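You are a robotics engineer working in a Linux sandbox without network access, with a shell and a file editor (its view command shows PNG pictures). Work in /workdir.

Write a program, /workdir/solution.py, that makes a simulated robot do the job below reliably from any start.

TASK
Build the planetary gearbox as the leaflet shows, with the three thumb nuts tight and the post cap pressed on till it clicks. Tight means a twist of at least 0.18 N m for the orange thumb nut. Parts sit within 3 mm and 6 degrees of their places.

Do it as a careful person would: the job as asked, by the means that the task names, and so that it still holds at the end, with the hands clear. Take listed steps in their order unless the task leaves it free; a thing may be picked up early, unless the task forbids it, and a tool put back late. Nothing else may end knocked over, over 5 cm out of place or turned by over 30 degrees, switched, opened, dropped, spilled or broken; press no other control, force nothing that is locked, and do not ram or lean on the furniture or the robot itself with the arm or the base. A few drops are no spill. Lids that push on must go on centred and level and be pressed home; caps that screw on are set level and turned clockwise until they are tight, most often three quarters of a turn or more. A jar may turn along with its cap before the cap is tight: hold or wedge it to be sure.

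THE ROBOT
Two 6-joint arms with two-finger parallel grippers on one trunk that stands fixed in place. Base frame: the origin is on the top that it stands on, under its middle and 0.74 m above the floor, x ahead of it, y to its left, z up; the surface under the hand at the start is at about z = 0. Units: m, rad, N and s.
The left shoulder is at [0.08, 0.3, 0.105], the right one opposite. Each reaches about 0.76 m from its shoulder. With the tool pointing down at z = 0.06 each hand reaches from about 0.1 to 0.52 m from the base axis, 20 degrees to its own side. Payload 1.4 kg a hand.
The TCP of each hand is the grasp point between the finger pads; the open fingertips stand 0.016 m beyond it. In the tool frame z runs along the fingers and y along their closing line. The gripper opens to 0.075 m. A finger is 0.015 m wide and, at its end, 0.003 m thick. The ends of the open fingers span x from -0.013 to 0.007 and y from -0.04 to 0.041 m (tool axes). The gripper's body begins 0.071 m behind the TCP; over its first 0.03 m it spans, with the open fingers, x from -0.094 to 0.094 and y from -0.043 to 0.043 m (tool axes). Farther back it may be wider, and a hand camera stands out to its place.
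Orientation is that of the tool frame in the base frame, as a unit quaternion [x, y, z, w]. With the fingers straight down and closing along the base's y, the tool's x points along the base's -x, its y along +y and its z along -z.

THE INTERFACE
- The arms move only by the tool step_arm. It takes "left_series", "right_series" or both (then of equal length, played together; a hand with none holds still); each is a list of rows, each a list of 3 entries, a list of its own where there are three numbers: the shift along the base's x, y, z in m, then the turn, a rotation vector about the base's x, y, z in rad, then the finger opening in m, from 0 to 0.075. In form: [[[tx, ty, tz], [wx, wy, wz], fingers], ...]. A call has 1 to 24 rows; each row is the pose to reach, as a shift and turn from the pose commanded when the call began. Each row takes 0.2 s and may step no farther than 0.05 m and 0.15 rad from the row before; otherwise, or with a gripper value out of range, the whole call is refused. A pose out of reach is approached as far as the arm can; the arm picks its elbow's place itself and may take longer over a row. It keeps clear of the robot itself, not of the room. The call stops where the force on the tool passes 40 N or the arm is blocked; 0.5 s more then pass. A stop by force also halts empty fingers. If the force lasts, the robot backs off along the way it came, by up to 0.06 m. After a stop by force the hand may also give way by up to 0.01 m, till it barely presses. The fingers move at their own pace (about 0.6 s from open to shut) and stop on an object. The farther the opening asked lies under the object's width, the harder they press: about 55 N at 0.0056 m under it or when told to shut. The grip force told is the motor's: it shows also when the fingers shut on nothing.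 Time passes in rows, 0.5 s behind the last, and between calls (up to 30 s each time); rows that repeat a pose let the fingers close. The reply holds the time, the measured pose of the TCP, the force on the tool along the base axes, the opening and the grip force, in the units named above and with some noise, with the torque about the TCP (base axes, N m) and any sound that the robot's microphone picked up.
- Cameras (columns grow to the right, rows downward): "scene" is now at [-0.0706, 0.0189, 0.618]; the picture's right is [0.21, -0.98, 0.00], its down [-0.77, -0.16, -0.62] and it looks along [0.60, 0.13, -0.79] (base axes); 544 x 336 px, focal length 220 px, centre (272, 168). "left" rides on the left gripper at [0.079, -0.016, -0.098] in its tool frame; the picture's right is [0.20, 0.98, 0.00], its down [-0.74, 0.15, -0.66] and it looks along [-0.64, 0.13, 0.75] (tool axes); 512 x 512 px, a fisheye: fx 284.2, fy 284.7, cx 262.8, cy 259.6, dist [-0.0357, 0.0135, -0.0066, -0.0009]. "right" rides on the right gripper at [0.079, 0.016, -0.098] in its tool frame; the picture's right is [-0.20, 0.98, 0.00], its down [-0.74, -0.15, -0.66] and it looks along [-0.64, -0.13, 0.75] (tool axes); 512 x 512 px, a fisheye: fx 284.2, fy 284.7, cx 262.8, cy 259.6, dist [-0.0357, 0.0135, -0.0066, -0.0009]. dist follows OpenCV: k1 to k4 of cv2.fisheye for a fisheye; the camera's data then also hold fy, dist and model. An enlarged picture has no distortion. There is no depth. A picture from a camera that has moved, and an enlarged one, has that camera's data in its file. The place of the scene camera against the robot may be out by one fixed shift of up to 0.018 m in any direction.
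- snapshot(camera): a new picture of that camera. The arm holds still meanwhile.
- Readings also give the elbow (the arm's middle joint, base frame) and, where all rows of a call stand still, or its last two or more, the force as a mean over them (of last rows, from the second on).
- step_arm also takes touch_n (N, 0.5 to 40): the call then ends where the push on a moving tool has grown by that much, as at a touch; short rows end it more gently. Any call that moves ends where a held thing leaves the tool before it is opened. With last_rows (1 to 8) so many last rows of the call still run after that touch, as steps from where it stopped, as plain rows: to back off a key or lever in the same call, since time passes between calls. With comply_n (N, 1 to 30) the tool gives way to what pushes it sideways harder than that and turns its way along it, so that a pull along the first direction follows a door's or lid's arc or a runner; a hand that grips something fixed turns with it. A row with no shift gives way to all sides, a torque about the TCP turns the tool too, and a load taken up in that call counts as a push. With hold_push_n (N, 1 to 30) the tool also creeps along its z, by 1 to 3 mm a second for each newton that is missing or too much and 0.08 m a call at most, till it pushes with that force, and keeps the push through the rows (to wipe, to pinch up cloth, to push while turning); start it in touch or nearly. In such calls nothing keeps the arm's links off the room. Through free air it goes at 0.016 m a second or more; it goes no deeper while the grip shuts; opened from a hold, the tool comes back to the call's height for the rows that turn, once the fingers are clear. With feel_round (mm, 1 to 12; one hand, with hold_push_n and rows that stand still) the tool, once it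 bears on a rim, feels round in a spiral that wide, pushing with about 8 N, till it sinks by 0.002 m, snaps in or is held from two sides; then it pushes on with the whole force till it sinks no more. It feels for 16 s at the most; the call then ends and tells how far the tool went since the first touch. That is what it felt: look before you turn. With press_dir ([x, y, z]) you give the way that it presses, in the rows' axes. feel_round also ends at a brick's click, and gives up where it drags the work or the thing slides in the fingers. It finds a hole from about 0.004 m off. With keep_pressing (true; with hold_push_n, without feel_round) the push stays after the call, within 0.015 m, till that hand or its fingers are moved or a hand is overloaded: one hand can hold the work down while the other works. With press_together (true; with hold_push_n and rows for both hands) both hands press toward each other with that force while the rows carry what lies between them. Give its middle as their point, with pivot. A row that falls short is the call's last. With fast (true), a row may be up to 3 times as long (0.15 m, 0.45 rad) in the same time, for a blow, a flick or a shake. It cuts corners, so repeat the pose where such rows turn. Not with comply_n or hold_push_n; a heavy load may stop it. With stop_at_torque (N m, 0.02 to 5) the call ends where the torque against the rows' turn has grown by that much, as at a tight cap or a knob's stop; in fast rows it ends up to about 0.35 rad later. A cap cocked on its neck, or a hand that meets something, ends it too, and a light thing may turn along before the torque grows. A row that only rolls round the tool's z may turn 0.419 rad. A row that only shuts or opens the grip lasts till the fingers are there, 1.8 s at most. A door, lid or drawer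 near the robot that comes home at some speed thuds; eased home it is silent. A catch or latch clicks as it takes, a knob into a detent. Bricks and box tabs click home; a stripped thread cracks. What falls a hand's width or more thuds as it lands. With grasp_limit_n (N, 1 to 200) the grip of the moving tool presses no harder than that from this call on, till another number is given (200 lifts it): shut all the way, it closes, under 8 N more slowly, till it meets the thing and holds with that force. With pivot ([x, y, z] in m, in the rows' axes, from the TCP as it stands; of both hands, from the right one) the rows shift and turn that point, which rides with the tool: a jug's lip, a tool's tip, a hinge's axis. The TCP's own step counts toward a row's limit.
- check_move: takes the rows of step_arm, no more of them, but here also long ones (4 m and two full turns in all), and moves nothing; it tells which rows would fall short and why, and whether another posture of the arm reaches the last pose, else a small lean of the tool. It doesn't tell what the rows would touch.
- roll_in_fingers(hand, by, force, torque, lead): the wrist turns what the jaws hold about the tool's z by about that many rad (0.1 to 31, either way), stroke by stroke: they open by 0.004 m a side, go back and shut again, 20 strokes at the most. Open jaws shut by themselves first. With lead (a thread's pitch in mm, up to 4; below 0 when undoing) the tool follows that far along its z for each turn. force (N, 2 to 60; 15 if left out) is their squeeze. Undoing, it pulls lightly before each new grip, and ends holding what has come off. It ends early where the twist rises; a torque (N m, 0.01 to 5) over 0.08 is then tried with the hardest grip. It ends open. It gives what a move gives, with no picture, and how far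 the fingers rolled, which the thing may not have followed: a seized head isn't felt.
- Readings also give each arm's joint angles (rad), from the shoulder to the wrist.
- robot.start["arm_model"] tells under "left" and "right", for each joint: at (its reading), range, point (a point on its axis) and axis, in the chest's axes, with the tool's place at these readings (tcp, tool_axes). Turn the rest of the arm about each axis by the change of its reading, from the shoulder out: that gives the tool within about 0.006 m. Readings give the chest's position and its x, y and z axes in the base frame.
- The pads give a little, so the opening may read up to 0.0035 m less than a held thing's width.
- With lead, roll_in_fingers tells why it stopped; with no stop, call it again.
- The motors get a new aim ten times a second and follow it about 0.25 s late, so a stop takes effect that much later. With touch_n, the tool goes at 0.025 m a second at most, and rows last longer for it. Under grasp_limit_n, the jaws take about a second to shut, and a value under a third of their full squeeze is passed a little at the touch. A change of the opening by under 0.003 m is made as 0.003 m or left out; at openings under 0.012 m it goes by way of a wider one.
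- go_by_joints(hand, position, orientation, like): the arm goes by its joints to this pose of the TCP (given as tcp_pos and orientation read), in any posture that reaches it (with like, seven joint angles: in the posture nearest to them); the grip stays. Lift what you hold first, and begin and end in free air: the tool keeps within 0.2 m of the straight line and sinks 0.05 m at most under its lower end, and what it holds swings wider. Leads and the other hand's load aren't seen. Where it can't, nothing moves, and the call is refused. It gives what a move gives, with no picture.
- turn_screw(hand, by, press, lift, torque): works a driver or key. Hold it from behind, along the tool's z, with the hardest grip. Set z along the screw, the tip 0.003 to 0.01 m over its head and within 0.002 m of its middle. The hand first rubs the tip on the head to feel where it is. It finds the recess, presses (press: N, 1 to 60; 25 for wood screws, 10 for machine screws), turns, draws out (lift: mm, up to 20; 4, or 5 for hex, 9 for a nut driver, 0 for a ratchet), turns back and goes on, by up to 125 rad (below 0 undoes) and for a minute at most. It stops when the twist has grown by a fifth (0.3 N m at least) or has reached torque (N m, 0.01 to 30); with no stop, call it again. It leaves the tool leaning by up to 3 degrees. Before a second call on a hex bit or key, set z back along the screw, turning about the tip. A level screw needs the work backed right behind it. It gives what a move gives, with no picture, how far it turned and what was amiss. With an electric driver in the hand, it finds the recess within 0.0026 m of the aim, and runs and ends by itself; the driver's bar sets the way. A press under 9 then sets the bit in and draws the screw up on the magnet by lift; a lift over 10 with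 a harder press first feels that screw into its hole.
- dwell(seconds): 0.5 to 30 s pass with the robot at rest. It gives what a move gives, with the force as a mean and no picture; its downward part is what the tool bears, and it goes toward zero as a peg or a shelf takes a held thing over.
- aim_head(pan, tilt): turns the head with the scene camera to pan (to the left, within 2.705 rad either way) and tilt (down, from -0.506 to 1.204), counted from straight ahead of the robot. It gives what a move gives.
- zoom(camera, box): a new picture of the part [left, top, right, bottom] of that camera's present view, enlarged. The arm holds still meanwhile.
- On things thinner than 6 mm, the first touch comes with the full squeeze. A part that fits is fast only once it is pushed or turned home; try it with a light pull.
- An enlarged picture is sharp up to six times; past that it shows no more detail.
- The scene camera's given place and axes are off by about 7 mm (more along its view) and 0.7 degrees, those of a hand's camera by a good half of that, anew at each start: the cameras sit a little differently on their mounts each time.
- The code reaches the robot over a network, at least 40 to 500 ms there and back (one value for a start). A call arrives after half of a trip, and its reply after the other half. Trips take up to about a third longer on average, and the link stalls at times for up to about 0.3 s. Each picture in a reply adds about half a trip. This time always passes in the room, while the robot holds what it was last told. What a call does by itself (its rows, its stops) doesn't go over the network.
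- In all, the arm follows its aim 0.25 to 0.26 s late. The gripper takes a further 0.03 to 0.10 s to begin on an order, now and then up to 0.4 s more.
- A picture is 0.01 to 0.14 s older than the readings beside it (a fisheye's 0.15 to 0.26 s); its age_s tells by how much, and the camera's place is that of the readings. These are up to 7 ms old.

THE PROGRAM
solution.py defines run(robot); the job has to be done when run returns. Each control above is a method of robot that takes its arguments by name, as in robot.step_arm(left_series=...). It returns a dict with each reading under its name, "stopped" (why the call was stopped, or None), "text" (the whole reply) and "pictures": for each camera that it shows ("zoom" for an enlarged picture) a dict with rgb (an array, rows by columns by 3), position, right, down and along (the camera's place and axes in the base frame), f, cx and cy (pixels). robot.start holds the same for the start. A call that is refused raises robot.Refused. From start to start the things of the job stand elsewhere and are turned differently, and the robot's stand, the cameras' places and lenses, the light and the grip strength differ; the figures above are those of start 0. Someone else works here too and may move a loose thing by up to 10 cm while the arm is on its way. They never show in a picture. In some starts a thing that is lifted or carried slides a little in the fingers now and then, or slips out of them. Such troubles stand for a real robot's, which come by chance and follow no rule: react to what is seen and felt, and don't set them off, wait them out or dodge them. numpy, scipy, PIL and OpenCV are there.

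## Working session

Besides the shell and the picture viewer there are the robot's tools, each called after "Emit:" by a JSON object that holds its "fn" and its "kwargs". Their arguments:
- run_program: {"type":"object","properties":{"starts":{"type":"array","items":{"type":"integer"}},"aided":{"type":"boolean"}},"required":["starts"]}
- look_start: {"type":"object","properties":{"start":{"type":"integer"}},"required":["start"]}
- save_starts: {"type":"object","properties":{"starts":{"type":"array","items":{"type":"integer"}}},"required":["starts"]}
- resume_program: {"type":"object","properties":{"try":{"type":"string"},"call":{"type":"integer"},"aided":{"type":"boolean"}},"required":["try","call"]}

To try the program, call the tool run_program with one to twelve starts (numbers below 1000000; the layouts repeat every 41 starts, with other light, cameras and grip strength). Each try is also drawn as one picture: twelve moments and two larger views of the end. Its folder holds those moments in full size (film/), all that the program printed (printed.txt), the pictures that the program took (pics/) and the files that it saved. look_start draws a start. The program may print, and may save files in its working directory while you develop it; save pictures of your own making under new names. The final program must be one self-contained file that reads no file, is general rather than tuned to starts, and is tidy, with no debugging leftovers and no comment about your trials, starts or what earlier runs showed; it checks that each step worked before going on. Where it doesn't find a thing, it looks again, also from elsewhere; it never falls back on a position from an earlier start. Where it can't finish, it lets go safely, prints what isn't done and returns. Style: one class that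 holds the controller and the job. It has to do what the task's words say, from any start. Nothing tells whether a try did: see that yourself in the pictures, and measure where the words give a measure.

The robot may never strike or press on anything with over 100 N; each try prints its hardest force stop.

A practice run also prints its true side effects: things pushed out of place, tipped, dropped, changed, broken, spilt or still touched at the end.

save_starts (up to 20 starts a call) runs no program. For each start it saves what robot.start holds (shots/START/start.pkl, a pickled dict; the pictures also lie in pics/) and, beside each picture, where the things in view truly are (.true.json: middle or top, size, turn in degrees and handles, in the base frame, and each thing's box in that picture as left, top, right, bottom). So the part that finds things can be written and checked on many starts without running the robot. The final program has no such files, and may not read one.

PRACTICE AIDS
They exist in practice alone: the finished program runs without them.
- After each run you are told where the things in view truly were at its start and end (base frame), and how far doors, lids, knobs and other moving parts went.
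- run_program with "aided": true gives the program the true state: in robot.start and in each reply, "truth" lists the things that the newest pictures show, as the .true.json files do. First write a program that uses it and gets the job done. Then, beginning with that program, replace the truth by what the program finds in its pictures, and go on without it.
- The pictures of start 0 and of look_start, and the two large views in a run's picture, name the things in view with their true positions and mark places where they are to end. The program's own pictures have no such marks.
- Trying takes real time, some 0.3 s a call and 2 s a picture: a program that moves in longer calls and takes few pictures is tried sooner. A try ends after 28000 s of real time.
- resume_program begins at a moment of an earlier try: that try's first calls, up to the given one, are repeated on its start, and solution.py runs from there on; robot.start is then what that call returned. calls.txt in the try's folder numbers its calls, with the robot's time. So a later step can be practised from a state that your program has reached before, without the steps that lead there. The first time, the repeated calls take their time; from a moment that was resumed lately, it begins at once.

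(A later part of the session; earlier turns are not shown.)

```bash
cd /workdir; ls; ls src dev runs | head -100; wc -l src/*
```

```text
data
dev
pics
runs
shots
solution.py
src
start0
dev:
__pycache__
an1.py
cal1.py
cal2.py
cal3.py
colstat.py
findtest.py
fitbase.py
fitkin.py
fits.py
fitshape.py
grid.py
gripview.py
harness.py
kin.py
labview.py
lag.py
lg.py
lib.py
mkset.py
mkviews.py
mkviews7.py
mont.py
rec.py
shapes.py
show.sh
views.py

runs:
001_start0
003_start0
004_start0
005_start1
006_start0
007_start0
007_start5
007_start7
008_start0
009_start7
010_start0
011_start1
011_start10
011_start2
011_start3
012_start41
012_start45
012_start46
012_start47
012_start49
012_start52
012_start54
012_start55
013_start41
014_start46
015_start46
016_start46
017_start46
018_start46
019_start46
020_start46
021_start46
022_start46
023_start46
024_start46
025_start87
026_start87

src:
a_math.py
b_shape.py
c_parts.py
d_fit.py
e_arm.py
f_grid.py
g_room.py
h_find.py
i_kinds.py
p_class.py
q_travel.py
r_look.py
s_plan.py
t_move.py
u_fix.py
v_job.py
  107 src/a_math.py
  119 src/b_shape.py
   76 src/c_parts.py
  125 src/d_fit.py
   88 src/e_arm.py
  190 src/f_grid.py
   65 src/g_room.py
   91 src/h_find.py
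   89 src/i_kinds.py
  140 src/p_class.py
  148 src/q_travel.py
   95 src/r_look.py
   73 src/s_plan.py
  183 src/t_move.py
   73 src/u_fix.py
  112 src/v_job.py
 1774 total
```

```bash
cd /workdir; cat src/a_math.py src/b_shape.py src/c_parts.py src/d_fit.py
```

```text
import time
from contextlib import suppress
from types import SimpleNamespace

import cv2
import numpy as np
from scipy.optimize import least_squares
from scipy.spatial.transform import Rotation

MM = 0.001
UP = np.array([0.0, 0.0, 1.0])


# ---------------------------------------------------------------- poses and cameras

def turn(vector):
    """Rotation matrix of a rotation vector."""
    return cv2.Rodrigues(np.asarray(vector, float).reshape(3, 1))[0]


def turn_vector(matrix):
    return Rotation.from_matrix(matrix[:3, :3]).as_rotvec()


def pose(position=(0, 0, 0), rotation=None):
    result = np.eye(4)
    result[:3, 3] = position
    if rotation is not None:
        result[:3, :3] = rotation
    return result


def upright(x, y, z=0.0, yaw=0.0):
    return pose((x, y, z), turn((0, 0, yaw)))


def inverse(frame):
    return pose(-frame[:3, :3].T @ frame[:3, 3], frame[:3, :3].T)


def apply(frame, points):
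    return np.asarray(points) @ frame[:3, :3].T + frame[:3, 3]


def nudged(frame, step):
    """The frame shifted by step[:3] and turned about its own origin by step[3:], in outer axes."""
    return pose(frame[:3, 3] + step[:3], turn(step[3:]) @ frame[:3, :3])


def difference(goal, frame):
    """The step that nudges frame onto goal."""
    return np.r_[goal[:3, 3] - frame[:3, 3], turn_vector(goal[:3, :3] @ frame[:3, :3].T)]


def yaw_of(frame):
    return np.arctan2(frame[1, 0] - frame[0, 1], frame[0, 0] + frame[1, 1])


def tilt_of(frame):
    return np.arccos(np.clip(frame[2, 2], -1, 1))


def wrapped(angle, period=2 * np.pi):
    return (angle + period / 2) % period - period / 2


def unit(vectors):
    return vectors / (np.linalg.norm(vectors, axis=-1, keepdims=True) + 1e-12)


def camera_pose(picture):
    axes = np.array([picture['right'], picture['down'], picture['along']]).T
    return pose(picture['position'], Rotation.from_matrix(axes).as_matrix())


def project(picture, points):
    """Array coordinates (column, row) of points that are given in the camera's frame."""
    flat, depth = points[..., :2], points[..., 2:]
    centre = np.array([picture['cx'], picture['cy']]) - 0.5
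    if picture.get('model') != 'fisheye':
        return picture['f'] * flat / np.maximum(depth, 1e-3) + centre
    radius = np.linalg.norm(flat, axis=-1, keepdims=True) + 1e-12
    angle = np.arctan2(radius, depth)
    bent = angle * np.polyval([*picture['dist'][::-1], 1], angle ** 2)
    return flat / radius * bent * [picture['f'], picture['fy']] + centre


def rays(picture, pixels):
    """Unit rays in the camera's frame through array coordinates."""
    flat = np.asarray(pixels, float) + 0.5 - [picture['cx'], picture['cy']]
    flat = flat / [picture['f'], picture.get('fy', picture['f'])]
    if picture.get('model') != 'fisheye':
        return unit(np.concatenate([flat, np.ones_like(flat[..., :1])], -1))
    bent = angle = np.linalg.norm(flat, axis=-1, keepdims=True) + 1e-12
    for _ in range(6):
        angle = bent / np.polyval([*picture['dist'][::-1], 1], angle ** 2)
    return np.concatenate([flat / bent * np.sin(angle), np.cos(angle)], -1)


def sample(image, pixels):
    """Bilinear samples of an image at an array of (column, row) pairs."""
    grid = pixels.astype(np.float32).reshape(-1, 2)
    count = len(grid)
    grid = np.concatenate([grid, np.zeros((-count % 256 or 256, 2), np.float32)]).reshape(-1, 256, 2)
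    values = cv2.remap(image, grid, None, cv2.INTER_LINEAR, borderMode=cv2.BORDER_REPLICATE)
    return values.reshape(-1, *image.shape[2:])[:count].reshape(*pixels.shape[:-1], *image.shape[2:])


# ---------------------------------------------------------------- solids
# A loft is a stack of closed outlines (levels by corners by x, y, z), from the bottom up, in mm.

def polar(radius, angle):
    return np.stack(np.broadcast_arrays(radius * np.cos(angle), radius * np.sin(angle)), -1)


def stacked(levels):
    return np.array([np.c_[outline, np.full(len(outline), z)] for outline, z in levels])


def prism(outline, bottom, top):
    return stacked([(outline, bottom), (outline, top)])


def turned(profile, at=(0, 0), sides=48):
    """A round loft from (radius, height) pairs."""
    angles = np.arange(sides) * 2 * np.pi / sides
    return stacked([(polar(radius, angles) + at, z) for radius, z in profile])


def toothed(count, flank, phase=0.0):
    """Outline of a wheel whose teeth have the flank [(radius, half width), ...], from the inside out."""
    radii, halves = np.array(flank, float).T
    angles = np.arcsin(halves / radii)
    one = np.r_[-angles, angles[::-1]] + phase
    return np.concatenate([polar(np.r_[radii, radii[::-1]], one + k * 2 * np.pi / count) for k in range(count)])


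def spoked(count, hub, half, end, length, phase=0.0):
    """Outline of a hub with flat spokes that end in discs."""
    root, neck = np.arcsin(half / hub), np.pi - np.arcsin(min(half / end, 1))
    if end <= half:
        neck = np.pi / 2
    spoke = np.concatenate([polar(end, np.linspace(-neck, neck, 21)) + (length, 0),
                            polar(hub, np.linspace(root, 2 * np.pi / count - root, 3 + 36 // count))])
    return np.concatenate([spoke @ turn((0, 0, phase + k * 2 * np.pi / count))[:2, :2].T for k in range(count)])


def boxed(left, right, near, far, corner=0.0):
    """Outline of a rectangle, with rounded corners if a radius is given."""
    middles = [(right - corner, far - corner), (left + corner, far - corner),
               (left + corner, near + corner), (right - corner, near + corner)]
    steps = np.linspace(0, 1, 7 if corner else 1)
    return np.concatenate([polar(corner, (k + steps) * np.pi / 2) + middle for k, middle in enumerate(middles)])


def loft_edges(loft, sign):
    """Ends and the two face normals of all edges of a loft; sign is -1 for a hole."""
    onward = np.roll(loft, -1, axis=1)
    sides = sign * unit(np.cross(onward[1:] - loft[:-1], loft[1:] - onward[:-1]))
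    cap = np.broadcast_to(UP, (1, *loft.shape[1:]))
    faces = np.concatenate([-cap, sides, cap])
    level = (loft, onward, faces[:-1], faces[1:])
    rising = (loft[:-1], loft[1:], sides, np.roll(sides, 1, axis=1))
    return [np.concatenate([a.reshape(-1, 3), b.reshape(-1, 3)]) for a, b in zip(level, rising)]


def make_model(solids, holes=(), spacing=0.7, cell=0.5):
    """Edge samples (for fitting), voxels (for sight lines) and skin points (for clearance), in m."""
    lofts = [(loft, 1) for loft in solids] + [(loft, -1) for loft in holes]
    start, end, first, second = map(np.concatenate, zip(*[loft_edges(*item) for item in lofts]))
    length = np.linalg.norm(end - start, axis=1)
    marks = np.arange(spacing / 2, length.sum(), spacing)
    edge = np.searchsorted(np.cumsum(length), marks)
    share = (1 - (np.cumsum(length)[edge] - marks) / length[edge])[:, None]
    points = start[edge] * (1 - share) + end[edge] * share
    low = points.min(0) - 2 * cell
    size = np.ceil((points.max(0) - low) / cell).astype(int) + 3
    voxels = np.zeros(size[::-1], np.uint8)
    for loft, sign in lofts:
        heights = loft[:, 0, 2]
        for layer in range(size[2]):
            z = low[2] + layer * cell
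            if heights[0] - (sign < 0) * cell <= z <= heights[-1] + (sign < 0) * cell:
                k = np.clip(np.searchsorted(heights, z), 1, len(heights) - 1)
                part = np.clip((z - heights[k - 1]) / (heights[k] - heights[k - 1] + 1e-9), 0, 1)
                outline = loft[k - 1, :, :2] * (1 - part) + loft[k, :, :2] * part
                corners = np.round((outline - low[:2]) / cell * 16).astype(np.int32)
                cv2.fillPoly(voxels[layer], [corners], int(sign > 0), shift=4)
    core = np.array([cv2.erode(layer, np.ones((3, 3), np.uint8)) for layer in voxels]) > 0
    inner = core & np.roll(core, 1, 0) & np.roll(core, -1, 0)
    skin = np.argwhere((voxels > 0) & ~inner)[:, ::-1] * cell + low
    return SimpleNamespace(
        points=points * MM, along=unit(end - start)[edge], first=first[edge], second=second[edge],
        crease=np.sum(first * second, 1)[edge] < 0.88, voxels=core, low=low * MM, cell=cell * MM,
        high=(low + (size - 1) * cell) * MM, skin=thinned(skin * MM, 0.7 * MM), edge=edge, share=share)


def thinned(points, spacing):
    """One point of each cube of that size."""
    cubes = np.floor((points - points.min(0)) / spacing).astype(np.int64)
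    return points[np.unique(cubes @ [1, 1 << 20, 1 << 40], return_index=True)[1]]


def filled(model, points):
    """Whether points in the model's frame lie in its material."""
    index = np.rint((points - model.low) / model.cell).astype(int)
    index = np.clip(index, 0, np.array(model.voxels.shape[::-1]) - 1)
    return model.voxels[index[..., 2], index[..., 1], index[..., 0]]


def hidden_by(model, points, eye):
    """Whether the model blocks the lines from points to the eye, all in the model's frame."""
    way = unit(eye - points)
    bounds = (np.stack([model.low, model.high])[:, None] - points) / np.where(np.abs(way) < 1e-9, 1e-9, way)
    enter = np.maximum(bounds.min(0).max(1), 1.2 * MM)
    leave = np.minimum(bounds.max(0).min(1), np.linalg.norm(eye - points, axis=1))
    hidden = np.zeros(len(points), bool)
    stride = 2 * model.cell
    while True:
        todo = np.flatnonzero((enter < leave) & ~hidden)
        if not len(todo):
            return hidden
        steps = enter[todo, None] + stride * np.arange(16)
        hidden[todo] = filled(model, points[todo, None] + way[todo, None] * steps[..., None]).any(1)
        enter[todo] += 16 * stride



# ---------------------------------------------------------------- the parts of the kit (mm, standing upright)

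THIRDS = np.radians([90, 210, 330])
STUDS, PINS = polar(62.2, THIRDS), polar(30.1, THIRDS + np.pi)
POST_TOP, STUD_TOP, PIN_TOP = 89.0, 78.0, 30.7


def rod(radius, bottom, top, chamfer=0.0, at=(0, 0)):
    tip = [(radius, top - chamfer), (radius - chamfer, top)] if chamfer else [(radius, top)]
    return turned([(radius, bottom), *tip], at, 24 if radius < 6 else 48 if radius < 20 else 96)


def gear(flank, bevelled, phase=0.0):
    middle, end = toothed(12, flank, phase), toothed(12, bevelled, phase)
    return stacked([(end, 0), (middle, 1.6), (middle, 12.4), (end, 14)])


def part_shapes():
    """The solids and the holes of each kind of part."""
    gaps = toothed(36, [(43.5, 2.9), (45.2, 2.35), (48.0, 1.25)])
    wide_gaps = toothed(36, [(43.7, 3.15), (45.2, 2.9), (48.0, 1.8)])
    lobes = [toothed(14, [(12.15 - less, 2.3), (12.55 - less, 1.7), (12.9 - less, 0.6)]) for less in (0, 0.6)]
    return {
        'base': ([prism(boxed(-70.2, 70.2, -58.2, 76.2, 7.5), 0, 10), rod(4.8, 10, POST_TOP, 1.6),
                  *[rod(2.75, 10, STUD_TOP, 0.85, at) for at in STUDS]], []),
        'bearing': ([turned([(14.4, 0), (15, 0.6), (15, 8.4), (14.4, 9), (12.3, 9), (12.29, 8.7), (8.06, 8.7),
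                             (8.05, 9)])], [rod(5.1, 0, 9)]),
        'carrier': ([prism(spoked(3, 14, 8, 8, 30.1, -np.pi / 2), 0, 7.5),
                     *[rod(4, 7.5, PIN_TOP, 1.6, at) for at in PINS]], [rod(5.2, 0, 7.5)]),
        'ring': ([rod(56.2, 17.3, 30.7, 0.6), *[rod(8.45, 0, 48, 0.6, at) for at in STUDS]],
                 [stacked([(gaps, 17.3), (gaps, 29.3), (wide_gaps, 30.7)]),
                  *[rod(3.35, 0, 48, 0, at) for at in STUDS]]),
        'planet': ([gear([(12.35, 1.86), (14.5, 1.98), (16.97, 0.74)], [(11.85, 0.92), (14.5, 0.48), (15.75, 0.21)]),
                    rod(9, 14, 27, 0.63)], [turned([(4.3, 0), (4.3, 26.4), (4.9, 27)])]),
        'sun': ([gear([(12, 1.57), (13.9, 2.06), (16.85, 0.73)], [(11.5, 0.8), (13.9, 0.5), (15.7, 0.2)], np.pi / 12),
                 rod(11.5, 14, 41, 0.7), prism(boxed(-8, 8, -8, 8), 41, 50)], [rod(5.1, 0, 50)]),
        'cover': ([prism(spoked(3, 21, 8, 9.5, 62.2, np.pi / 2), 0, 8)],
                  [rod(12.25, 0, 8), *[rod(3.45, 0, 8, 0, at) for at in STUDS]]),
        'nut': ([rod(6, 0, 5.5), stacked([(lobes[0], 5.5), (lobes[0], 15.2), (lobes[1], 15.8)]), rod(4.35, 15.79, 15.81)],
                [rod(3.3, 0, 15.81)]),
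        'crank': ([prism(spoked(1, 15.5, 7, 7.5, 35), 0, 10), rod(7.5, 10, 36, 2, (35, 0))],
                  [prism(boxed(-8.45, 8.45, -8.45, 8.45), 0, 10)]),
        'cap': ([turned([(9.6, 0), (10, 0.4), (10, 9.2), (9.5, 10.15), (10, 11.1), (10, 13.5), (8.5, 15)])], []),
    }


# ---------------------------------------------------------------- the gripper (mm, tool frame)

def finger_shape(grown=0.0):
    """The finger on the side of +y, its pad at y = 0."""
    sections = [(-71, -94, 4, 25), (-57, -94, 4, 25), (-45, -61, 3.3, 21), (-28, -41.5, 2.4, 14),
                (-14, -29.5, 1.6, 8.3), (0, -18, 0.9, 5.7), (15.5 + grown, -4.5, 0, 3)]
    return stacked([(boxed(back - grown, 7 + grown, inner - grown, outer + grown), z)
                    for z, back, inner, outer in sections])


def hull_points(model, fine, coarse):
    return np.concatenate([thinned(model.points, fine), thinned(model.skin, coarse)])


def make_gripper():
    """Points on a finger and on the rest of the hand, and both fingers a little enlarged, as they block the view."""
    finger = make_model([finger_shape()], cell=1.0)
    body = make_model([prism(boxed(-94, 8, -44, 44), -92, -63), prism(boxed(-15, 80, -24, 24), -128, -114),
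                       prism(boxed(73, 107, -33, 33), -131, -96)], cell=2.0)
    grown = finger_shape(2.0)
    return SimpleNamespace(
        finger=hull_points(finger, 2.5 * MM, 6 * MM), body=hull_points(body, 7 * MM, 9 * MM),
        blockers=[make_model([loft], cell=1.0) for loft in (grown, grown[:, ::-1] * [1, -1, 1])])


def hand_points(gripper, opening):
    finger = gripper.finger + (0, opening / 2, 0)
    return np.concatenate([finger, finger * [1, -1, 1], gripper.body])

# ---------------------------------------------------------------- fitting a model to pictures
# A view is a picture with the pose of its camera; a body is a model with a pose.

def make_view(picture, frame):
    shades = np.sqrt(picture['rgb'].astype(np.float32) + 8)
    red, green, blue = cv2.split(shades)
    tones = cv2.merge([(red + green + blue) / 3, 1.3 * (red - green), 1.3 * ((red + green) / 2 - blue)])
    return SimpleNamespace(picture=picture, frame=frame, tones=tones, size=np.array(tones.shape[1::-1]), blurs={})


def blurred(view, sigma):
    if sigma not in view.blurs:
        view.blurs[sigma] = cv2.GaussianBlur(view.tones, (0, 0), sigma)
    return view.blurs[sigma]


def pixels_of(view, points):
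    return project(view.picture, apply(inverse(view.frame), points))


def in_view(view, points, margin=4):
    local = apply(inverse(view.frame), points)
    pixels = project(view.picture, local)
    return (local[..., 2] > 0.02) & np.all((pixels > margin) & (pixels < view.size - margin), -1)


def unhidden(view, points, bodies):
    free = np.ones(len(points), bool)
    for model, frame in bodies:
        back = inverse(frame)
        free[free] = ~hidden_by(model, apply(back, points[free]), apply(back, view.frame[:3, 3]))
    return free


def visible_edges(view, model, frame, others=(), most=900):
    """Indices of the model's edge samples that show in the view, and which of them lie on its outline."""
    sight = apply(inverse(frame), view.frame[:3, 3]) - model.points
    first, second = np.sum(model.first * sight, 1) > 0, np.sum(model.second * sight, 1) > 0
    index = np.flatnonzero((first != second) | (model.crease & first))
    index = index[in_view(view, apply(frame, model.points[index]))]
    index = index[np.linspace(0, len(index) - 1, min(len(index), 2 * most)).astype(int)]
    lifted = model.points[index] + 0.3 * MM * unit(model.first[index] + model.second[index])
    index = index[unhidden(view, apply(frame, lifted), [(model, frame), *others])]
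    index = index[np.linspace(0, len(index) - 1, min(len(index), most)).astype(int)]
    return index, first[index] != second[index]


def edge_lines(view, model, frame, index):
    """Points, pixels and unit normals in the picture of some edge samples."""
    points = apply(frame, model.points[index])
    pixels = pixels_of(view, points)
    along = unit(pixels_of(view, points + 0.1 * MM * model.along[index] @ frame[:3, :3].T) - pixels)
    return points, pixels, along[:, ::-1] * [1, -1]


def find_edges(view, pixels, normals, reach):
    """For each line, the offset along its normal to the likeliest edge within reach pixels, and its weight."""
    stride = max(1.0, reach / 6)
    image = blurred(view, round(0.8 * stride, 1))
    offsets = np.arange(-8, 9) * stride * 0.75
    across = pixels[:, None] + normals[:, None] * offsets[:, None]
    aside = normals[:, None, ::-1] * [1, -1] * 1.5 * stride
    profile = sum(sample(image, across + k * aside) for k in (-1, 0, 1)) / 3
    slope = np.linalg.norm(profile[:, 2:] - profile[:, :-2], axis=2)
    before, middle, after = slope[:, :-2], slope[:, 1:-1], slope[:, 2:]
    shift = 0.5 * (after - before) / np.maximum(2 * middle - before - after, 1e-6)
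    where = offsets[2:-2] + np.clip(shift, -0.5, 0.5) * stride * 0.75
    strength = ((middle >= before) & (middle > after)) * middle ** 2 / (middle ** 2 + 0.35 ** 2)
    best = np.argmax(strength * np.exp(-2 * (where / reach) ** 2), 1)
    rows = np.arange(len(pixels))
    return where[rows, best], strength[rows, best]


def slide(view, model, frames, others, reach, axes=np.eye(3)[:2]):
    """Try some poses at all shifts along two axes. Returns the pose that has the most edges on the picture's edges."""
    steps = np.arange(-reach, reach + 1e-6, max(0.6 * MM, reach / 20))
    shifts = np.stack(np.meshgrid(steps, steps), -1).reshape(-1, 2) @ axes
    middle = apply(frames[0], model.points.mean(0))
    moves = pixels_of(view, middle + shifts) - pixels_of(view, middle)
    sigma = round(float(np.clip(0.45 * np.linalg.norm(moves[1] - moves[0]), 1, 4)), 1)
    x, y = (cv2.Sobel(blurred(view, sigma), -1, *order) * sigma / 4 for order in ((1, 0), (0, 1)))
    xx, xy, yy = (x * x).sum(2), (x * y).sum(2), (y * y).sum(2)
    field = cv2.merge([xx - yy, 2 * xy]) / (xx + yy + 0.3 ** 2)[..., None]
    best = (-np.inf, frames[0])
    for frame in frames:
        index, _ = visible_edges(view, model, frame, others, 260)
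        if len(index) >= 10:
            _, pixels, normals = edge_lines(view, model, frame, index)
            doubled = polar(1, 2 * np.arctan2(normals[:, 1], normals[:, 0]))
            scores = np.einsum('spk,pk->s', sample(field, pixels + moves[:, None]), doubled) / (len(index) + 20)
            best = max(best, (scores.max(), pose(shifts[np.argmax(scores)]) @ frame), key=lambda option: option[0])
    return best


def fit_pose(views, model, frame, doubt, others=(), reaches=(12, 8, 5, 3, 2, 2), prior=None):
    """Refine a pose by the edges in the views. doubt holds the six deviations of the prior pose.

    Returns the pose and the share of the model's edges that the pictures confirm."""
    prior = frame if prior is None else prior
    firmness = 1 / np.maximum(np.asarray(doubt, float), 1e-6) ** 2
    confirmed = 0.0
    for stage, reach in enumerate(reaches):
        if stage % 2 == 0:
            chosen = [visible_edges(view, model, frame, others) for view in views]
        for _ in range(2):
            matrix, vector = np.diag(firmness), firmness * difference(prior, frame)
            hits = []
            for view, (index, outline) in zip(views, chosen):
                if len(index) < 10:
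                    continue
                points, pixels, normals = edge_lines(view, model, frame, index)
                offset, strength = find_edges(view, pixels, normals, reach)
                slopes = np.stack([np.sum((pixels_of(view, points + 1e-5 * axis) - pixels) * normals, 1) / 1e-5
                                   for axis in np.eye(3)], 1)
                jacobian = np.c_[slopes, np.cross(points - frame[:3, 3], slopes)]
                weight = strength * np.where(outline, 1, 0.6) / (1 + (offset / (0.35 * reach)) ** 2) ** 2
                weight = weight * 0.4 / reach ** 2
                matrix = matrix + jacobian.T @ (jacobian * weight[:, None])
                vector = vector + jacobian.T @ (weight * offset)
                hits.append(strength * (np.abs(offset) < 1.5))
            frame = nudged(frame, np.linalg.solve(matrix, vector))
            confirmed = np.concatenate(hits).mean() if hits else 0.0
    return frame, confirmed
```

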